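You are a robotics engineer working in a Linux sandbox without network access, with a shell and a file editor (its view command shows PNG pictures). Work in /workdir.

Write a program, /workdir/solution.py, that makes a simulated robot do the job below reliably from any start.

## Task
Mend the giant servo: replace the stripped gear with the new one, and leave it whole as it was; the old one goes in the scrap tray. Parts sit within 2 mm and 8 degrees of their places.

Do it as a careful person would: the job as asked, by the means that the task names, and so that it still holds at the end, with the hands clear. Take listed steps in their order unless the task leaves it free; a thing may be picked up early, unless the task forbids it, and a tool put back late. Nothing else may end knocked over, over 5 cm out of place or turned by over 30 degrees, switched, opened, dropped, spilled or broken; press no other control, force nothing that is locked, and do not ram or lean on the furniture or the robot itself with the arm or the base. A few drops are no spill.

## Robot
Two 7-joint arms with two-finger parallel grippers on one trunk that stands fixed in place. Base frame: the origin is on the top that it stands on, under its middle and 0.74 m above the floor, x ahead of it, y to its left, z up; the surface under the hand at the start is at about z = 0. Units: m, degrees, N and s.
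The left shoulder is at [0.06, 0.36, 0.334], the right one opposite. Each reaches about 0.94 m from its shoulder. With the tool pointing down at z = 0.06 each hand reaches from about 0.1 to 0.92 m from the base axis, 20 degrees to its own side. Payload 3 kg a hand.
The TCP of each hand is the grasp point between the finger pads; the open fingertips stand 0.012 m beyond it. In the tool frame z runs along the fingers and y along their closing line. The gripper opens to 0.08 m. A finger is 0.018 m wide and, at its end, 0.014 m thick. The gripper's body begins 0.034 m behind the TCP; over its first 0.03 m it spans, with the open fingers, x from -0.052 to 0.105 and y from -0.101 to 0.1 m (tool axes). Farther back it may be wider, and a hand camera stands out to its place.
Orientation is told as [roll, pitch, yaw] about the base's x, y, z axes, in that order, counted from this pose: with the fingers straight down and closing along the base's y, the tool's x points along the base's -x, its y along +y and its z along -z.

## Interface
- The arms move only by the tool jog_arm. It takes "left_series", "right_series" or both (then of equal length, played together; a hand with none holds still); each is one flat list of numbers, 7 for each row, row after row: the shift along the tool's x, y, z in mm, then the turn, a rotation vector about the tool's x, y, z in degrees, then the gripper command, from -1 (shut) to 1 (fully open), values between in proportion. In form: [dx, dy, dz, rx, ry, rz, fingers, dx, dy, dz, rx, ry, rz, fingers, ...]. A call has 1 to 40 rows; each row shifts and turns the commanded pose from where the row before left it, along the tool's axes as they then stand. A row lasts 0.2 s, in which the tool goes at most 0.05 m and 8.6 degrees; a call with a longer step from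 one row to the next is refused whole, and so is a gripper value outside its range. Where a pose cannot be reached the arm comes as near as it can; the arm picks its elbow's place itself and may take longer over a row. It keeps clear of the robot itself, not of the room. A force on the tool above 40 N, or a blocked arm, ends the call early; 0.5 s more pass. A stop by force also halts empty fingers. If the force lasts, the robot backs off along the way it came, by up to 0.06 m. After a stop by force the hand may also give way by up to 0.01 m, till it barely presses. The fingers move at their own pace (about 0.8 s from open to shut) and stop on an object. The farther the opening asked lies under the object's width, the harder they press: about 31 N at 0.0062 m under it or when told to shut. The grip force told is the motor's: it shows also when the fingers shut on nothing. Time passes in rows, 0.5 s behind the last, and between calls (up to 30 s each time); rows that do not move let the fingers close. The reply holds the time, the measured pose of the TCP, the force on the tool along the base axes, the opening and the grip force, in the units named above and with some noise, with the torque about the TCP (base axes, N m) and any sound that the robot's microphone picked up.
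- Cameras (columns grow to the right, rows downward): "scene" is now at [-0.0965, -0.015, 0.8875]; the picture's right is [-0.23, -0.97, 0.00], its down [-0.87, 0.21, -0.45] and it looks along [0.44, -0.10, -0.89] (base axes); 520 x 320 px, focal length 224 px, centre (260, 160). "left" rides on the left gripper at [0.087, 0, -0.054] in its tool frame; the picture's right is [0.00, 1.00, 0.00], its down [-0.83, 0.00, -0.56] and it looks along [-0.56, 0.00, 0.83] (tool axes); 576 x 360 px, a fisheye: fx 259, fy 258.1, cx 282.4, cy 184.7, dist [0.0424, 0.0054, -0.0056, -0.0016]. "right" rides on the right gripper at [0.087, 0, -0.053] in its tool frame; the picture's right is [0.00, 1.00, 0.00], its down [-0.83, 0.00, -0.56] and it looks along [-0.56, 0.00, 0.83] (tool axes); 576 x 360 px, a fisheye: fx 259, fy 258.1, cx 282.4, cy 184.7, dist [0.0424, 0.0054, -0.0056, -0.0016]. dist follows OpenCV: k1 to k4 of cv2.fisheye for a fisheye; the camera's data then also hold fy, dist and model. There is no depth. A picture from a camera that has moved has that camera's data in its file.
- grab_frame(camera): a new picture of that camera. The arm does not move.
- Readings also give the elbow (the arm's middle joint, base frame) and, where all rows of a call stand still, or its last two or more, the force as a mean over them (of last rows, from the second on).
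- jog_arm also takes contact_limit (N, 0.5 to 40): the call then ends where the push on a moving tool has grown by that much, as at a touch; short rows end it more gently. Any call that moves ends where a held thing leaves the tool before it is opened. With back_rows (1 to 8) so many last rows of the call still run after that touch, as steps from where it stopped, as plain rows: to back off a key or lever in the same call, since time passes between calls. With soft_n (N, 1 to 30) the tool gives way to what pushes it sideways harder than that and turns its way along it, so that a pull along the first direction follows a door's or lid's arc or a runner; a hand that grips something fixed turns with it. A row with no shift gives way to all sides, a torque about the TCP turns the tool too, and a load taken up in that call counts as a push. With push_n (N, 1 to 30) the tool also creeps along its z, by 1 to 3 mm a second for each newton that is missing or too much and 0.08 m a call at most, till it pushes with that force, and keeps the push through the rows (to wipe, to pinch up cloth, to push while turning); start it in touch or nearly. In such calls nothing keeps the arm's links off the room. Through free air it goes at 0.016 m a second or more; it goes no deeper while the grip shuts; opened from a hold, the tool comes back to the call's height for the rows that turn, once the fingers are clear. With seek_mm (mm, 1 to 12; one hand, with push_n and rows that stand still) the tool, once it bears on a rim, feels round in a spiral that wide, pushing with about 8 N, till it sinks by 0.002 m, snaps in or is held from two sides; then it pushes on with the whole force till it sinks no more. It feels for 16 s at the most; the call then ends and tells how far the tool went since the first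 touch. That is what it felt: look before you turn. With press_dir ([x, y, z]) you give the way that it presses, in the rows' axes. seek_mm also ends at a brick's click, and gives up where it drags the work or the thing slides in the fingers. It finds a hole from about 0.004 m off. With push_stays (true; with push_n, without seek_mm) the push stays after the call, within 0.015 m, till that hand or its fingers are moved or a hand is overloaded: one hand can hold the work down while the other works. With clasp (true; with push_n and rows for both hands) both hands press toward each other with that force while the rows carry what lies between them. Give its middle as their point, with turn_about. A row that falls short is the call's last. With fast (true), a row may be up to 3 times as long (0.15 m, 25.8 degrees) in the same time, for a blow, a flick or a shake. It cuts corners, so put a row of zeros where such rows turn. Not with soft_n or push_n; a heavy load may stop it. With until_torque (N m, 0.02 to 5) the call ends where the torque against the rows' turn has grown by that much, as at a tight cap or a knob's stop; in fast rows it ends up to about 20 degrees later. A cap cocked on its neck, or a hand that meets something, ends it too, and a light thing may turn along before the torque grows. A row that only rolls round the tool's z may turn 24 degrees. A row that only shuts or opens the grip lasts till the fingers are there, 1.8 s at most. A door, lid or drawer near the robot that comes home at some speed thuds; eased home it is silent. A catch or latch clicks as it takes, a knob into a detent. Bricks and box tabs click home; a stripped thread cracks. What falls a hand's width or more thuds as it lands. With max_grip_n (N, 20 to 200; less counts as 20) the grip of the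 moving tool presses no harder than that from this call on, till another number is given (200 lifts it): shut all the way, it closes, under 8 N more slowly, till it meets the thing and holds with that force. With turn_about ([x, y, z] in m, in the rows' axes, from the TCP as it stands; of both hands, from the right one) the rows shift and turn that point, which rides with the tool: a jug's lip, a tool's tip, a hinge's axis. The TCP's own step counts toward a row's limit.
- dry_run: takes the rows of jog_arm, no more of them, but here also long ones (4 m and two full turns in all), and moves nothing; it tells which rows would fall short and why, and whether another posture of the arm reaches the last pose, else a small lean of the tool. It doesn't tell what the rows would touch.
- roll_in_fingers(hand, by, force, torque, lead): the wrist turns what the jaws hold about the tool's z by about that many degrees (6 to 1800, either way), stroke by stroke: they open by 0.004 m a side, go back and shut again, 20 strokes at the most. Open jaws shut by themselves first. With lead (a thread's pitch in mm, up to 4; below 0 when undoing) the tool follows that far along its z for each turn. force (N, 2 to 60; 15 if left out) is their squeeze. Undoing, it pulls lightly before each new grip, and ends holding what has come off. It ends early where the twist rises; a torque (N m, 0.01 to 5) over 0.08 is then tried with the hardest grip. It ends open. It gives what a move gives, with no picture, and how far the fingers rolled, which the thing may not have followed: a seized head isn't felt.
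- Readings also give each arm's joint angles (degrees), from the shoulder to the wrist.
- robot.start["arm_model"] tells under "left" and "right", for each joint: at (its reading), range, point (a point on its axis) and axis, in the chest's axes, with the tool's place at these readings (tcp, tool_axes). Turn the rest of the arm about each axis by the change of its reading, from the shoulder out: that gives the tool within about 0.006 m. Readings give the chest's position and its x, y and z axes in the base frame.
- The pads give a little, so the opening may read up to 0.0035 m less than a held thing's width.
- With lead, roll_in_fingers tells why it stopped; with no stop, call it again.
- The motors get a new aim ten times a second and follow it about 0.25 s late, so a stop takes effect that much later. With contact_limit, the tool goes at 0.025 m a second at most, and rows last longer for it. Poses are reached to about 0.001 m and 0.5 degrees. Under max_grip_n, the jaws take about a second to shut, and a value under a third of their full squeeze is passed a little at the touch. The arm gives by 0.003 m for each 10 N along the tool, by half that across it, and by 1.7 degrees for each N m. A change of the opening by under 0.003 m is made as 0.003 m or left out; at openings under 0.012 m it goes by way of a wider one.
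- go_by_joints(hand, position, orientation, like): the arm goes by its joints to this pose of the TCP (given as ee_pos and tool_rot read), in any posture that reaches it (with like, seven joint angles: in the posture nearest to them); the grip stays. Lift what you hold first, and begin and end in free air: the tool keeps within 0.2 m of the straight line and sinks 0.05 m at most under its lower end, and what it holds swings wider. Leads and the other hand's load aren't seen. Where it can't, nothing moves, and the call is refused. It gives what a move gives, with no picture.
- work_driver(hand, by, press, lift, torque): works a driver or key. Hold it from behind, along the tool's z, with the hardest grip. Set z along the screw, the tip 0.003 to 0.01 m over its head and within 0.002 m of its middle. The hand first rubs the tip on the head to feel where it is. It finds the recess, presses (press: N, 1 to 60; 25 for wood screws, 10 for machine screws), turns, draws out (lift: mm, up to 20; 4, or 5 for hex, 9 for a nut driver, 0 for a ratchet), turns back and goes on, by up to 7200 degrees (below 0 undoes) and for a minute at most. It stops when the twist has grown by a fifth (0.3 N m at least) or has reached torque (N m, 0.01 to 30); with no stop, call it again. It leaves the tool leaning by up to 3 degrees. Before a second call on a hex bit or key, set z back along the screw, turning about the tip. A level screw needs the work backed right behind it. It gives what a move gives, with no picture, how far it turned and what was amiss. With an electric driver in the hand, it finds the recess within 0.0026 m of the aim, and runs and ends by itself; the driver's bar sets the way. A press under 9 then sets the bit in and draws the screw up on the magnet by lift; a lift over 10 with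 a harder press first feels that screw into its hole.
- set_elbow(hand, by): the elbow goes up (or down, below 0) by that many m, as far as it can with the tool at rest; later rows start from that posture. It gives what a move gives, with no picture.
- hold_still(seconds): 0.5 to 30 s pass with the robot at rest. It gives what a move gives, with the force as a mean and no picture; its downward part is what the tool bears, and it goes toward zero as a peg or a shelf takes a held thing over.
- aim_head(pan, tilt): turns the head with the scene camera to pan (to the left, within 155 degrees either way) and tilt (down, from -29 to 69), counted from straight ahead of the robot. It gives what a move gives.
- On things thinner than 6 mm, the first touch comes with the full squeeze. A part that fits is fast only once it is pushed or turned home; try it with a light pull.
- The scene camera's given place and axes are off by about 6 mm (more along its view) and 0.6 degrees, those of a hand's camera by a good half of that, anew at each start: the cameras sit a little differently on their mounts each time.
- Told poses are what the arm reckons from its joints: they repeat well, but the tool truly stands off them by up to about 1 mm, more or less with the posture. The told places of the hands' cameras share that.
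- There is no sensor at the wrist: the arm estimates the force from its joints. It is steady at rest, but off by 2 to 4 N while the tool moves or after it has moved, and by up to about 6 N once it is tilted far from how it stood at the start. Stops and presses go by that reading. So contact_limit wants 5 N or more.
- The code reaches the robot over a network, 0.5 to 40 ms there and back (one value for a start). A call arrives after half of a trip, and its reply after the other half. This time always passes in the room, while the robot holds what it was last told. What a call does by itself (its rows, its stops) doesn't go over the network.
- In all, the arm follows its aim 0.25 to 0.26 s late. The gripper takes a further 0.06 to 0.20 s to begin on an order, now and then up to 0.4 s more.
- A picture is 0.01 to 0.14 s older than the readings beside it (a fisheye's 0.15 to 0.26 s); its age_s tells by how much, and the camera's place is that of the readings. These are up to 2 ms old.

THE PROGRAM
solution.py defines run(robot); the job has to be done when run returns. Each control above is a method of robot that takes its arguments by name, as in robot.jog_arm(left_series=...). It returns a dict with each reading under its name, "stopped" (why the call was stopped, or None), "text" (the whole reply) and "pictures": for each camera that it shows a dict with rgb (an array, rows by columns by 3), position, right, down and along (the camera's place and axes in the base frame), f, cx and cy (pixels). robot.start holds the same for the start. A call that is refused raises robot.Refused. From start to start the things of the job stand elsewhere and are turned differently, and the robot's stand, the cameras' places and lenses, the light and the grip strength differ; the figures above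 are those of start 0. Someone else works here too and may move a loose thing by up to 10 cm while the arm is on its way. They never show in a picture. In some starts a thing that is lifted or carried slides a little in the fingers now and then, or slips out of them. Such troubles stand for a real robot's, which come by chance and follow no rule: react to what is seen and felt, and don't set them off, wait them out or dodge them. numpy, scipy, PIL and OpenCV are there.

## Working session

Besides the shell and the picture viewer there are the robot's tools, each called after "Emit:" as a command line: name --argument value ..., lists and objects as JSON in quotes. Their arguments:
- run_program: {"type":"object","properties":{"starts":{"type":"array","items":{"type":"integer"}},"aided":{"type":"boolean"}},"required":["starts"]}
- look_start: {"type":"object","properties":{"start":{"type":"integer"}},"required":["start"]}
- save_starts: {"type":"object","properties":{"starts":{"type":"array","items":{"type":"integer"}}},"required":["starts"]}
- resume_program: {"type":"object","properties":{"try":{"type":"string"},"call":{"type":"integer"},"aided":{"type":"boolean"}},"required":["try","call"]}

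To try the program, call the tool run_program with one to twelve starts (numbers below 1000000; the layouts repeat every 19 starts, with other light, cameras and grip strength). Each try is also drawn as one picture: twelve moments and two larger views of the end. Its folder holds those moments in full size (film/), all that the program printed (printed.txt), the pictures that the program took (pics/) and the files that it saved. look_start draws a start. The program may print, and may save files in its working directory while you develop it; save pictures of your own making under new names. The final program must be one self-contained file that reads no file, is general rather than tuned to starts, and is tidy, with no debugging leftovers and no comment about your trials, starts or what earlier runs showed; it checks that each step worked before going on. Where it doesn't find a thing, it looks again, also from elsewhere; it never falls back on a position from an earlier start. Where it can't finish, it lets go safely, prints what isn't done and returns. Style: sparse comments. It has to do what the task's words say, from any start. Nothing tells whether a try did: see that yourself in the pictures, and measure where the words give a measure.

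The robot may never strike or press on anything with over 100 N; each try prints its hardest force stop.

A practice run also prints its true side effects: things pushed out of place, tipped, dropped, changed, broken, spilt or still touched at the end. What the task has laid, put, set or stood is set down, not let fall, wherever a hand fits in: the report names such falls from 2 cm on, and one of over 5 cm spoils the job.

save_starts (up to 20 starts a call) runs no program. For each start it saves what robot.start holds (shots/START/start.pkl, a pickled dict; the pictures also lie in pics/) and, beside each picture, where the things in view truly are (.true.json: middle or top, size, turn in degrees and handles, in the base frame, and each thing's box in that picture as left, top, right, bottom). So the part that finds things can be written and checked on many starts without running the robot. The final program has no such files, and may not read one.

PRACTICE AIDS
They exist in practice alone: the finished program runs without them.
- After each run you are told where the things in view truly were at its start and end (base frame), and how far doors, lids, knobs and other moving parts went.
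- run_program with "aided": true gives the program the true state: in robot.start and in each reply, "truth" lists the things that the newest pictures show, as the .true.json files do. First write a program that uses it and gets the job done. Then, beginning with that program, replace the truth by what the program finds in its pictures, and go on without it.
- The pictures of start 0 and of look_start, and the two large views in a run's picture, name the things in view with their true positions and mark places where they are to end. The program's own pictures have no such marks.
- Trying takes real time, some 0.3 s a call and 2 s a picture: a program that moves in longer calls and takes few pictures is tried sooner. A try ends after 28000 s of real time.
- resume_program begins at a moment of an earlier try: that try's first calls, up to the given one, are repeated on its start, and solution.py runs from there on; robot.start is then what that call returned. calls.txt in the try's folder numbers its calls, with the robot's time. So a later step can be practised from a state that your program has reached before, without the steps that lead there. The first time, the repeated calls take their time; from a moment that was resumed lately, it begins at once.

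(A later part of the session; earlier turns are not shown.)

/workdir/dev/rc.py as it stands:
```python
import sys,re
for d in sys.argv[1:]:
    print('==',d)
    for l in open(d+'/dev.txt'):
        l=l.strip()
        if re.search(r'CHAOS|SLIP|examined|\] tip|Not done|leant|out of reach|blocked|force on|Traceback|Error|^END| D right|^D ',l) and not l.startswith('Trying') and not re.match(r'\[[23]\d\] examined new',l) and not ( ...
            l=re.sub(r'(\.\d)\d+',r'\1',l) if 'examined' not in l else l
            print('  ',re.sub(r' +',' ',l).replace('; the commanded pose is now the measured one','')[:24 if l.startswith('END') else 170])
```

Emit:
run_program --starts '[30,31,32,33,34,35,36,37]' --aided true

```text
start 30: the program ran to its end; ended at 828 s after 478 calls; force stops 0; side effects: none; picture: runs/033_start30/film.png
truly, at the start (base frame, m): new gear middle [0.255, -0.04, 0.03], turned -90.0 degrees; gear cover middle [0.275, 0.11, 0.083], turned -90.0 degrees; servo wheel middle [0.275, 0.091, 0.107], turned -90.0 degrees; scrap tray top [0.355, -0.14, 0.019], turned -90.0 degrees; giant servo leaflet middle [0.591, 0.094, 0.133], turned -90.0 degrees; giant servo middle [0.275, 0.11, 0.054], turned -90.0 degrees; servo board middle [0.315, 0.11, 0.015], turned -90.0 degrees; scrap tray middle [0.355, -0.14, 0.026], turned -90.0 degrees; club t-shirt middle [0.444, -0.365, 0.035], its own corners (two of the hem, then the upper outer ends) [[0.363, -0.36, 0.002], [0.439, -0.342, 0.001], [0.46, -0.463, 0.001], [0.383, -0.292, 0.003]], the middle of its top edge [0.536, -0.418, 0.002], 17% lying open
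truly, at the end (base frame, m): new gear middle [0.276, 0.129, 0.079], turned -90.0 degrees; gear cover middle [0.275, 0.11, 0.083], turned -90.0 degrees; servo wheel middle [0.275, 0.091, 0.107], turned -17.0 degrees; stripped gear middle [0.36, -0.137, 0.024], turned -180.0 degrees; scrap tray top [0.359, -0.141, 0.019], turned -91.0 degrees; giant servo middle [0.275, 0.11, 0.054], turned -90.0 degrees; servo board middle [0.315, 0.11, 0.015], turned -90.0 degrees; giant servo leaflet middle [0.591, 0.094, 0.133], turned -90.0 degrees; scrap tray middle [0.359, -0.141, 0.026], turned -91.0 degrees; spares box leaflet middle [0.914, 0.67, 0.273], turned -90.0 degrees
Done

start 31: the program ran to its end; ended at 642 s after 383 calls; force stops 0; side effects: none; picture: runs/033_start31/film.png
truly, at the start (base frame, m): new gear middle [0.255, -0.04, 0.03], turned -90.0 degrees; gear cover middle [0.275, 0.11, 0.083], turned -90.0 degrees; servo wheel middle [0.275, 0.091, 0.107], turned -90.0 degrees; scrap tray top [0.355, -0.14, 0.019], turned -90.0 degrees; scrap tray middle [0.355, -0.14, 0.026], turned -90.0 degrees; giant servo leaflet middle [0.609, 0.185, 0.133], turned -90.0 degrees; club t-shirt middle [0.444, -0.365, 0.035], its own corners (two of the hem, then the upper outer ends) [[0.363, -0.36, 0.002], [0.439, -0.342, 0.001], [0.46, -0.463, 0.001], [0.383, -0.292, 0.003]], the middle of its top edge [0.536, -0.418, 0.002], 17% lying open; servo board middle [0.315, 0.11, 0.015], turned -90.0 degrees; giant servo middle [0.275, 0.11, 0.054], turned -90.0 degrees
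truly, at the end (base frame, m): new gear middle [0.274, 0.129, 0.079], turned -90.0 degrees; gear cover middle [0.275, 0.11, 0.083], turned -90.0 degrees; servo wheel middle [0.275, 0.091, 0.107], turned -90.0 degrees; stripped gear middle [0.351, -0.142, 0.024], turned -180.0 degrees; scrap tray top [0.355, -0.14, 0.019], turned -90.0 degrees; giant servo middle [0.275, 0.11, 0.054], turned -90.0 degrees; servo board middle [0.315, 0.11, 0.015], turned -90.0 degrees; scrap tray middle [0.355, -0.14, 0.026], turned -90.0 degrees; giant servo leaflet middle [0.61, 0.185, 0.133], turned -90.0 degrees; spares box leaflet middle [0.914, 0.67, 0.273], turned -90.0 degrees
Done

start 32: the program ran to its end; ended at 707 s after 365 calls; force stops 0; side effects: giant worn was dropped, not set down; picture: runs/033_start32/film.png
truly, at the start (base frame, m): new gear middle [0.205, -0.04, 0.03], turned -90.0 degrees; gear cover middle [0.225, 0.11, 0.083], turned -90.0 degrees; servo wheel middle [0.225, 0.091, 0.107], turned -90.0 degrees; scrap tray top [0.305, -0.14, 0.019], turned -90.0 degrees; giant servo leaflet middle [0.529, 0.102, 0.133], turned -90.0 degrees; scrap tray middle [0.305, -0.14, 0.026], turned -90.0 degrees; club t-shirt middle [0.394, -0.365, 0.035], its own corners (two of the hem, then the upper outer ends) [[0.313, -0.36, 0.002], [0.389, -0.342, 0.001], [0.41, -0.463, 0.001], [0.333, -0.292, 0.003]], the middle of its top edge [0.486, -0.418, 0.002], 17% lying open; spares box leaflet middle [0.864, 0.67, 0.273], turned -90.0 degrees
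truly, at the end (base frame, m): new gear middle [0.225, 0.129, 0.079], turned -90.0 degrees; brass gear middle [0.225, 0.11, 0.084], turned -89.0 degrees; output gear middle [0.239, 0.074, 0.081], turned -39.0 degrees; gear cover middle [0.293, 0.229, 0.029], turned -90.0 degrees; servo wheel middle [0.294, 0.019, 0.022], turned -90.0 degrees; stripped gear middle [0.303, -0.14, 0.024], turned -180.0 degrees; scrap tray top [0.305, -0.14, 0.019], turned -90.0 degrees; giant servo leaflet middle [0.529, 0.102, 0.133], turned -90.0 degrees; giant servo middle [0.225, 0.11, 0.054], turned -90.0 degrees; servo board middle [0.265, 0.11, 0.015], turned -90.0 degrees; scrap tray middle [0.305, -0.14, 0.026], turned -90.0 degrees; spares box leaflet middle [0.864, 0.67, 0.273], turned -90.0 degrees
Not done, as the output gear is not to be found: fit the output gear, fit the cover, fit the wheel

start 33: the program ran to its end; ended at 454 s after 319 calls; force stops 2, the hardest at 40 N; side effects: none; picture: runs/033_start33/film.png
truly, at the start (base frame, m): new gear middle [0.255, -0.04, 0.03], turned -90.0 degrees; gear cover middle [0.275, 0.11, 0.083], turned -90.0 degrees; servo wheel middle [0.275, 0.091, 0.107], turned -90.0 degrees; scrap tray top [0.355, -0.14, 0.019], turned -90.0 degrees; giant servo leaflet middle [0.608, 0.047, 0.133], turned -91.0 degrees; scrap tray middle [0.355, -0.14, 0.026], turned -90.0 degrees; giant servo middle [0.275, 0.11, 0.054], turned -90.0 degrees; servo board middle [0.315, 0.11, 0.015], turned -90.0 degrees; club t-shirt middle [0.444, -0.365, 0.035], its own corners (two of the hem, then the upper outer ends) [[0.363, -0.361, 0.002], [0.439, -0.342, 0.001], [0.46, -0.463, 0.001], [0.383, -0.292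, 0.003]], the middle of its top edge [0.535, -0.418, 0.002], 17% lying open
truly, at the end (base frame, m): new gear middle [0.275, 0.129, 0.079], turned -90.0 degrees; gear cover middle [0.275, 0.11, 0.083], turned -90.0 degrees; servo wheel middle [0.275, 0.091, 0.107], turned -90.0 degrees; stripped gear middle [0.353, -0.139, 0.024], turned -180.0 degrees; scrap tray top [0.355, -0.14, 0.019], turned -90.0 degrees; giant servo middle [0.275, 0.11, 0.054], turned -90.0 degrees; servo board middle [0.315, 0.11, 0.015], turned -90.0 degrees; giant servo leaflet middle [0.608, 0.047, 0.133], turned -91.0 degrees; scrap tray middle [0.355, -0.14, 0.026], turned -90.0 degrees; spares box leaflet middle [0.914, 0.67, 0.273], turned -90.0 degrees
Done

start 34: the program ran to its end; ended at 499 s after 353 calls; force stops 0; side effects: none; picture: runs/033_start34/film.png
truly, at the start (base frame, m): new gear middle [0.255, -0.04, 0.03], turned -90.0 degrees; gear cover middle [0.275, 0.11, 0.083], turned -90.0 degrees; servo wheel middle [0.275, 0.091, 0.107], turned -90.0 degrees; scrap tray top [0.355, -0.14, 0.019], turned -90.0 degrees; giant servo leaflet middle [0.594, 0.092, 0.133], turned -87.0 degrees; scrap tray middle [0.355, -0.14, 0.026], turned -90.0 degrees; club t-shirt middle [0.444, -0.365, 0.035], its own corners (two of the hem, then the upper outer ends) [[0.363, -0.36, 0.002], [0.439, -0.342, 0.001], [0.46, -0.463, 0.001], [0.383, -0.292, 0.003]], the middle of its top edge [0.536, -0.418, 0.002], 17% lying open; servo board middle [0.315, 0.11, 0.015], turned -90.0 degrees; giant servo middle [0.275, 0.11, 0.054], turned -90.0 degrees
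truly, at the end (base frame, m): gear cover middle [0.275, 0.11, 0.083], turned -90.0 degrees; servo wheel middle [0.275, 0.091, 0.107], turned -90.0 degrees; stripped gear middle [0.354, -0.14, 0.024], turned -180.0 degrees; scrap tray top [0.355, -0.14, 0.019], turned -90.0 degrees; giant servo middle [0.275, 0.11, 0.054], turned -90.0 degrees; servo board middle [0.315, 0.11, 0.015], turned -90.0 degrees; giant servo leaflet middle [0.594, 0.092, 0.133], turned -87.0 degrees; scrap tray middle [0.355, -0.14, 0.026], turned -90.0 degrees; spares box leaflet middle [0.914, 0.67, 0.273], turned -90.0 degrees
Done

start 35: the program ran to its end; ended at 807 s after 470 calls; force stops 0; side effects: none; picture: runs/033_start35/film.png
truly, at the start (base frame, m): new gear middle [0.255, -0.04, 0.03], turned -90.0 degrees; gear cover middle [0.275, 0.11, 0.083], turned -90.0 degrees; servo wheel middle [0.275, 0.091, 0.107], turned -90.0 degrees; scrap tray top [0.355, -0.14, 0.019], turned -90.0 degrees; giant servo leaflet middle [0.587, 0.061, 0.133], turned -87.0 degrees; club t-shirt middle [0.444, -0.365, 0.035], its own corners (two of the hem, then the upper outer ends) [[0.363, -0.361, 0.002], [0.439, -0.342, 0.001], [0.46, -0.463, 0.001], [0.383, -0.292, 0.003]], the middle of its top edge [0.535, -0.418, 0.002], 17% lying open; giant servo middle [0.275, 0.11, 0.054], turned -90.0 degrees; servo board middle [0.315, 0.11, 0.015], turned -90.0 degrees; scrap tray middle [0.355, -0.14, 0.026], turned -90.0 degrees; carbon arm middle [0.658, -0.585, 0.213], turned -176.0 degrees
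truly, at the end (base frame, m): new gear middle [0.275, 0.129, 0.079], turned 28.0 degrees; gear cover middle [0.275, 0.11, 0.083], turned -91.0 degrees; servo wheel middle [0.275, 0.091, 0.107], turned -90.0 degrees; stripped gear middle [0.35, -0.14, 0.024], turned -180.0 degrees; scrap tray top [0.355, -0.14, 0.019], turned -90.0 degrees; giant servo middle [0.275, 0.11, 0.054], turned -90.0 degrees; servo board middle [0.315, 0.11, 0.015], turned -90.0 degrees; giant servo leaflet middle [0.587, 0.061, 0.133], turned -87.0 degrees; scrap tray middle [0.355, -0.14, 0.026], turned -90.0 degrees; spares box leaflet middle [0.914, 0.67, 0.273], turned -90.0 degrees
Done

start 36: the program ran to its end; ended at 556 s after 368 calls; force stops 0; side effects: none; picture: runs/033_start36/film.png
truly, at the start (base frame, m): new gear middle [0.255, -0.04, 0.03], turned -90.0 degrees; gear cover middle [0.275, 0.11, 0.083], turned -90.0 degrees; servo wheel middle [0.275, 0.091, 0.107], turned -90.0 degrees; scrap tray top [0.355, -0.14, 0.019], turned -90.0 degrees; giant servo leaflet middle [0.604, 0.147, 0.133], turned -90.0 degrees; scrap tray middle [0.355, -0.14, 0.026], turned -90.0 degrees; servo board middle [0.315, 0.11, 0.015], turned -90.0 degrees; giant servo middle [0.275, 0.11, 0.054], turned -90.0 degrees; club t-shirt middle [0.444, -0.365, 0.035], its own corners (two of the hem, then the upper outer ends) [[0.363, -0.361, 0.002], [0.439, -0.342, 0.001], [0.46, -0.463, 0.001], [0.383, -0.292, 0.003]], the middle of its top edge [0.535, -0.418, 0.002], 17% lying open
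truly, at the end (base frame, m): gear cover middle [0.275, 0.11, 0.083], turned -90.0 degrees; servo wheel middle [0.275, 0.091, 0.107], turned -90.0 degrees; stripped gear middle [0.354, -0.142, 0.024], turned -179.0 degrees; scrap tray top [0.355, -0.14, 0.019], turned -90.0 degrees; giant servo middle [0.275, 0.11, 0.054], turned -90.0 degrees; servo board middle [0.315, 0.11, 0.015], turned -90.0 degrees; scrap tray middle [0.355, -0.14, 0.026], turned -90.0 degrees; giant servo leaflet middle [0.604, 0.147, 0.133], turned -90.0 degrees; spares box leaflet middle [0.914, 0.67, 0.273], turned -90.0 degrees
Done

start 37: the program ran to its end; ended at 255 s after 120 calls; force stops 0; side effects: giant horn on the floor; picture: runs/033_start37/film.png
truly, at the start (base frame, m): new gear middle [0.255, -0.04, 0.03], turned -90.0 degrees; gear cover middle [0.275, 0.11, 0.083], turned -90.0 degrees; servo wheel middle [0.275, 0.091, 0.107], turned -90.0 degrees; scrap tray top [0.355, -0.14, 0.019], turned -90.0 degrees; giant servo leaflet middle [0.561, 0.039, 0.133], turned -90.0 degrees; scrap tray middle [0.355, -0.14, 0.026], turned -90.0 degrees; giant servo middle [0.275, 0.11, 0.054], turned -90.0 degrees; servo board middle [0.315, 0.11, 0.015], turned -90.0 degrees
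truly, at the end (base frame, m): new gear middle [0.255, -0.04, 0.03], turned -83.0 degrees; output gear middle [0.275, 0.091, 0.096], turned -90.0 degrees; gear cover middle [0.275, 0.11, 0.083], turned -90.0 degrees; servo wheel middle [0.39, -0.641, -0.733], turned 153.0 degrees; scrap tray top [0.355, -0.14, 0.019], turned -90.0 degrees; giant servo middle [0.275, 0.11, 0.054], turned -90.0 degrees; servo board middle [0.315, 0.11, 0.015], turned -90.0 degrees; giant servo leaflet middle [0.561, 0.039, 0.133], turned -90.0 degrees; scrap tray middle [0.355, -0.14, 0.026], turned -90.0 degrees; spares box leaflet middle [0.914, 0.67, 0.273], turned -90.0 degrees
Not done, as the wheel is not to be found: take off the wheel, take off the cover, take off the output gear, take off the brass gear, scrap the stripped gear, fit the new gear, fit the brass gear, fit the output gear, fit the cover, fit the wheel
```

```bash
cd /workdir; for s in 30 32 33 35 37; do python3 dev/rc.py runs/033_start$s | grep -v "^   D \|chaos\|examined stripped" | cut -c1-125 | head -19; done; grep -h "leant" runs/033_start*/dev.txt | cut -c1-150 | head -5
```

```text
== runs/033_start30
   CHAOS 60 [274.6 109.9 146.4 89.6 0. 0. ]
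   [74] examined cover [275.01 109.91 83.83] 0.902 0.884 0.934 True [275. 110. 84. -90. 0.]
   CHAOS 87 [345.6 231.1 147.8 89.5 0.1 -0.1]
   [104] examined cover [345.92 228.5 28.6 ] 0.302 1.227 0.968 True [346. 229. 29. -91. 0.]
   CHAOS 149 [276.9 133. 115.8 89.4 0. -0.1]
   [163] examined brass gear [287.21 182.46 28.17] 54.268 0.746 0.894 True [ 287. 183. 29. -103. 52.]
   [164] tip [287.1 179.8 38.3 89.4 20. 0. ] -34.2 114.1
   [168] SLIP brass gear something is in the way of the fingers [287.9 180.4 41.7 89.1 19.9 -0.3]
   [180] examined brass gear [287.23 182.6 28.71] 54.56 0.737 0.865 True [ 287. 183. 29. -103. 52.]
   [181] tip [287.1 179.9 38.3 89.1 20. 0. ] -34.5 209.7
   [186] SLIP brass gear something is in the way of the fingers [288. 180.1 41.9 89. 19.9 -0.3]
   [198] examined brass gear [287.13 182.78 28.66] 54.076 0.752 0.848 True [ 287. 183. 29. -103. 52.]
   [199] tip [287.1 180.1 38.3 89.2 20. 0. ] -34.0 306.5
   [204] SLIP brass gear something is in the way of the fingers [286.6 181.2 41.6 89.1 19.8 -0.3]
   [217] examined brass gear [287.09 182.82 28.66] 53.713 0.729 0.87 True [ 287. 183. 29. -104. 52.]
   [218] tip [287.1 185.4 37.3 269.3 -10. 0. ] 43.7 380.7
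   [244] examined brass gear [346.25 -62.1 20.4 ] 1.06 0.876 0.951 True [346. -62. 20. 75. 0.]
   [392] SLIP wheel stopped in row 6 (right hand): the held thing left the tool [333.4 32.7 133.2 89.8 0.3 0. ]
== runs/033_start32
   CHAOS 111 [ 304.2 -139.9 116.4 0.3 -0.1 0.1]
   [178] SLIP output gear the output gear is not where it was [264.1 32.2 64.5 90. -0.1 0. ]
   [190] examined output gear [338.18 -34.33 25.89] 1.647 0.703 1.0 True [ 338. -35. 26. -106. 0.]
   CHAOS 206 [237.5 77.9 115.9 81.5 -0.4 -0.2]
   [229] examined output gear [262.87 210. 36.15] 75.903 0.394 0.776 True [239. 74. 81. -39. 16.]
   [237] examined output gear [287.53 211.42 41.85] 103.367 0.327 0.034 True [239. 74. 81. -39. 16.]
   [243] examined output gear [196.07 63.84 19.73] 59.587 0.304 0.977 False [239. 74. 81. -39. 16.]
   [249] examined output gear [170.69 104.18 17.31] 77.367 0.338 1.0 False [239. 74. 81. -39. 16.]
   [255] examined output gear [225.03 110.53 87.99] 1.868 0.554 0.012 True [239. 74. 81. -39. 16.]
   [255] examined output gear [225.08 110.65 88.01] 1.436 0.554 0.008 True [239. 74. 81. -39. 16.]
   [261] examined output gear [ 303.64 -139.07 26.98] 3.485 0.717 0.0 False [239. 74. 81. -39. 16.]
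   [261] examined output gear [ 303.66 -139.1 27. ] 3.704 0.717 0.0 False [239. 74. 81. -39. 16.]
   [267] examined output gear [205.09 -36.81 23.88] 28.769 0.259 0.599 False [239. 74. 81. -39. 16.]
   [275] examined output gear [158.18 45.08 26.69] 114.679 0.378 0.701 True [239. 74. 81. -39. 16.]
   [281] examined output gear [151.86 64.29 37.96] 68.081 0.351 0.632 True [239. 74. 81. -39. 16.]
   [292] examined output gear [174.44 133.79 19.72] 82.462 0.404 1.0 False [239. 74. 81. -39. 16.]
   [298] examined output gear [171.38 119.22 5.46] 80.51 0.421 1.0 False [239. 74. 81. -39. 16.]
   [307] examined output gear [161.79 77.31 21.87] 109.62 0.372 1.0 False [239. 74. 81. -39. 16.]
== runs/033_start33
   CHAOS 93 [283.1 275.8 97.6 89.8 -0.1 0. ]
   [109] examined brass gear [283.24 276.87 20.49] 1.919 0.81 0.94 True [284. 276. 20. -90. 0.]
   CHAOS 119 [283.6 291.2 42.7 97.4 -9.9 -0.2]
   [135] examined brass gear [282.8 290.86 20.43] 2.575 0.792 0.977 True [ 283. 290. 20. -113. 0.]
   CHAOS 230 [273.6 93. 116.6 90. 0.1 -0.1]
   X[240] t=344.9 ['stopped in row 4 (right hand): the force on the tool passed its limit at 40 N (the readings are from afte
   X[243] t=348.4 ['stopped in row 3 (right hand): the force on the tool passed its limit at 40 N (the readings are from afte
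   [255] examined output gear [340.98 -47.49 25.72] 1.398 0.713 1.0 True [342. -48. 26. -89. 0.]
   END t=454 calls=319 {'ne
== runs/033_start35
   CHAOS 61 [289.9 128.2 146.7 89.7 -0.1 0. ]
   [78] examined cover [384.66 119.86 29.7 ] 177.472 0.739 0.949 True [385. 119. 29. -82. 180.]
   [81] tip [385.2 119.9 31.3 187.5 20. 0. ] 20.0 16.1
   [103] examined cover [347.73 212.46 29.84] 176.852 0.763 0.929 True [349. 212. 29. -90. 180.]
   [148] examined cover [347.93 222.87 28.6 ] 0.294 1.001 0.977 True [349. 223. 29. 90. 0.]
   CHAOS 162 [348.6 222.9 74.2 114.2 -0.1 -0.1]
   [177] examined cover [348.11 223.12 28.62] 0.248 0.983 0.979 True [349. 223. 29. 115. 0.]
   CHAOS 284 [264.5 56.6 117.4 89.8 -0.2 0.2]
   [298] examined new gear [263.87 32.35 21.97] 159.652 1.004 0.953 True [264. 32. 22. 89. 156.]
   [304] tip [263.7 26.8 30.3 88.5 -10. 0. ] 10.3 28.9
   [329] examined new gear [284.74 244.35 20.81] 179.202 0.95 0.968 True [286. 244. 20. 92. 180.]
   [371] examined new gear [349.04 42.34 20.78] 0.318 0.786 0.918 True [350. 42. 20. -47. 0.]
   END t=807 calls=470 {'ne
== runs/033_start37
   CHAOS 36 [276. 90.8 131.6 89.8 0. 0. ]
   [50] examined wheel [276.2 90.82 107.92] 0.103 0.938 1.0 True [275. 91. 108. -90. 0.]
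   CHAOS 64 [277.6 68.8 132.4 89.8 0.1 -0.2]
   [78] examined wheel [275.92 90.43 100.91] 178.531 0.468 0.0 True [ 390. -641. -733. 153. 180.]
   [78] examined wheel [281.32 132.64 88.11] 37.987 0.32 0.0 True [ 390. -641. -733. 153. 180.]
   [84] examined wheel [ 362.33 -175.52 38.8 ] 120.654 0.441 0.0 True [ 390. -641. -733. 153. 180.]
   [84] examined wheel [ 335.44 -121.83 8.69] 78.868 0.4 0.0 False [ 390. -641. -733. 153. 180.]
   [90] examined wheel [256.67 -41.45 27. ] 172.888 0.424 0.0 False [ 390. -641. -733. 153. 180.]
   [99] examined wheel [ 546.23 -148.65 29.47] 89.63 0.367 0.0 True [ 390. -641. -733. 153. 180.]
   [108] examined wheel [ 503.06 -158.73 40.23] 79.79 0.619 0.0 True [ 390. -641. -733. 153. 180.]
   [116] examined wheel [ 499.42 -165.6 5.27] 74.127 0.507 0.0 True [ 390. -641. -733. 153. 180.]
   Not done, as the wheel is not to be found: take off the wheel, take off the cover, take off the output gear, take off the 
   END t=255 calls=120 {'ne
```

```bash
cd /workdir; ls dev; wc -l dev/a_vision.py dev/b_hand.py dev/c_job.py; cat dev/mk.sh; cat dev/ed.py
```

```text
a_vision.py
b_hand.py
base.py
c_job.py
cal0.npy
cal0.py
cal1.py
ed.py
el.py
ev.py
geo.py
ins.py
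kin.py
lat.py
mk.sh
mkc.sh
mkx.sh
mont.py
mpk.py
off.py
rc.py
sh.py
t1.py
t10.py
t2.py
t3.py
t4.py
t5.py
t6.py
t7.py
t8.py
t9.py
v2
v3
v4
vis.py
wrap.py
x1.py
x2.py
x3.py
x4.py
x5.py
  459 dev/a_vision.py
  190 dev/b_hand.py
  631 dev/c_job.py
 1280 total
cd /workdir/dev; cat a_vision.py b_hand.py c_job.py wrap.py > ../solution.py; python3 -m py_compile ../solution.py; wc -l ../solution.py
def sub(f,a,b):
    s=open(f).read(); assert s.count(a)==1,(f,a,s.count(a)); open(f,'w').write(s.replace(a,b))
def between(f,a,b,new):
    s=open(f).read(); i=s.index(a); j=s.index(b,i) if b else len(s); open(f,'w').write(s[:i]+new+s[j:])
A,B,C=['/workdir/dev/'+f for f in ('a_vision.py','b_hand.py','c_job.py')]
```

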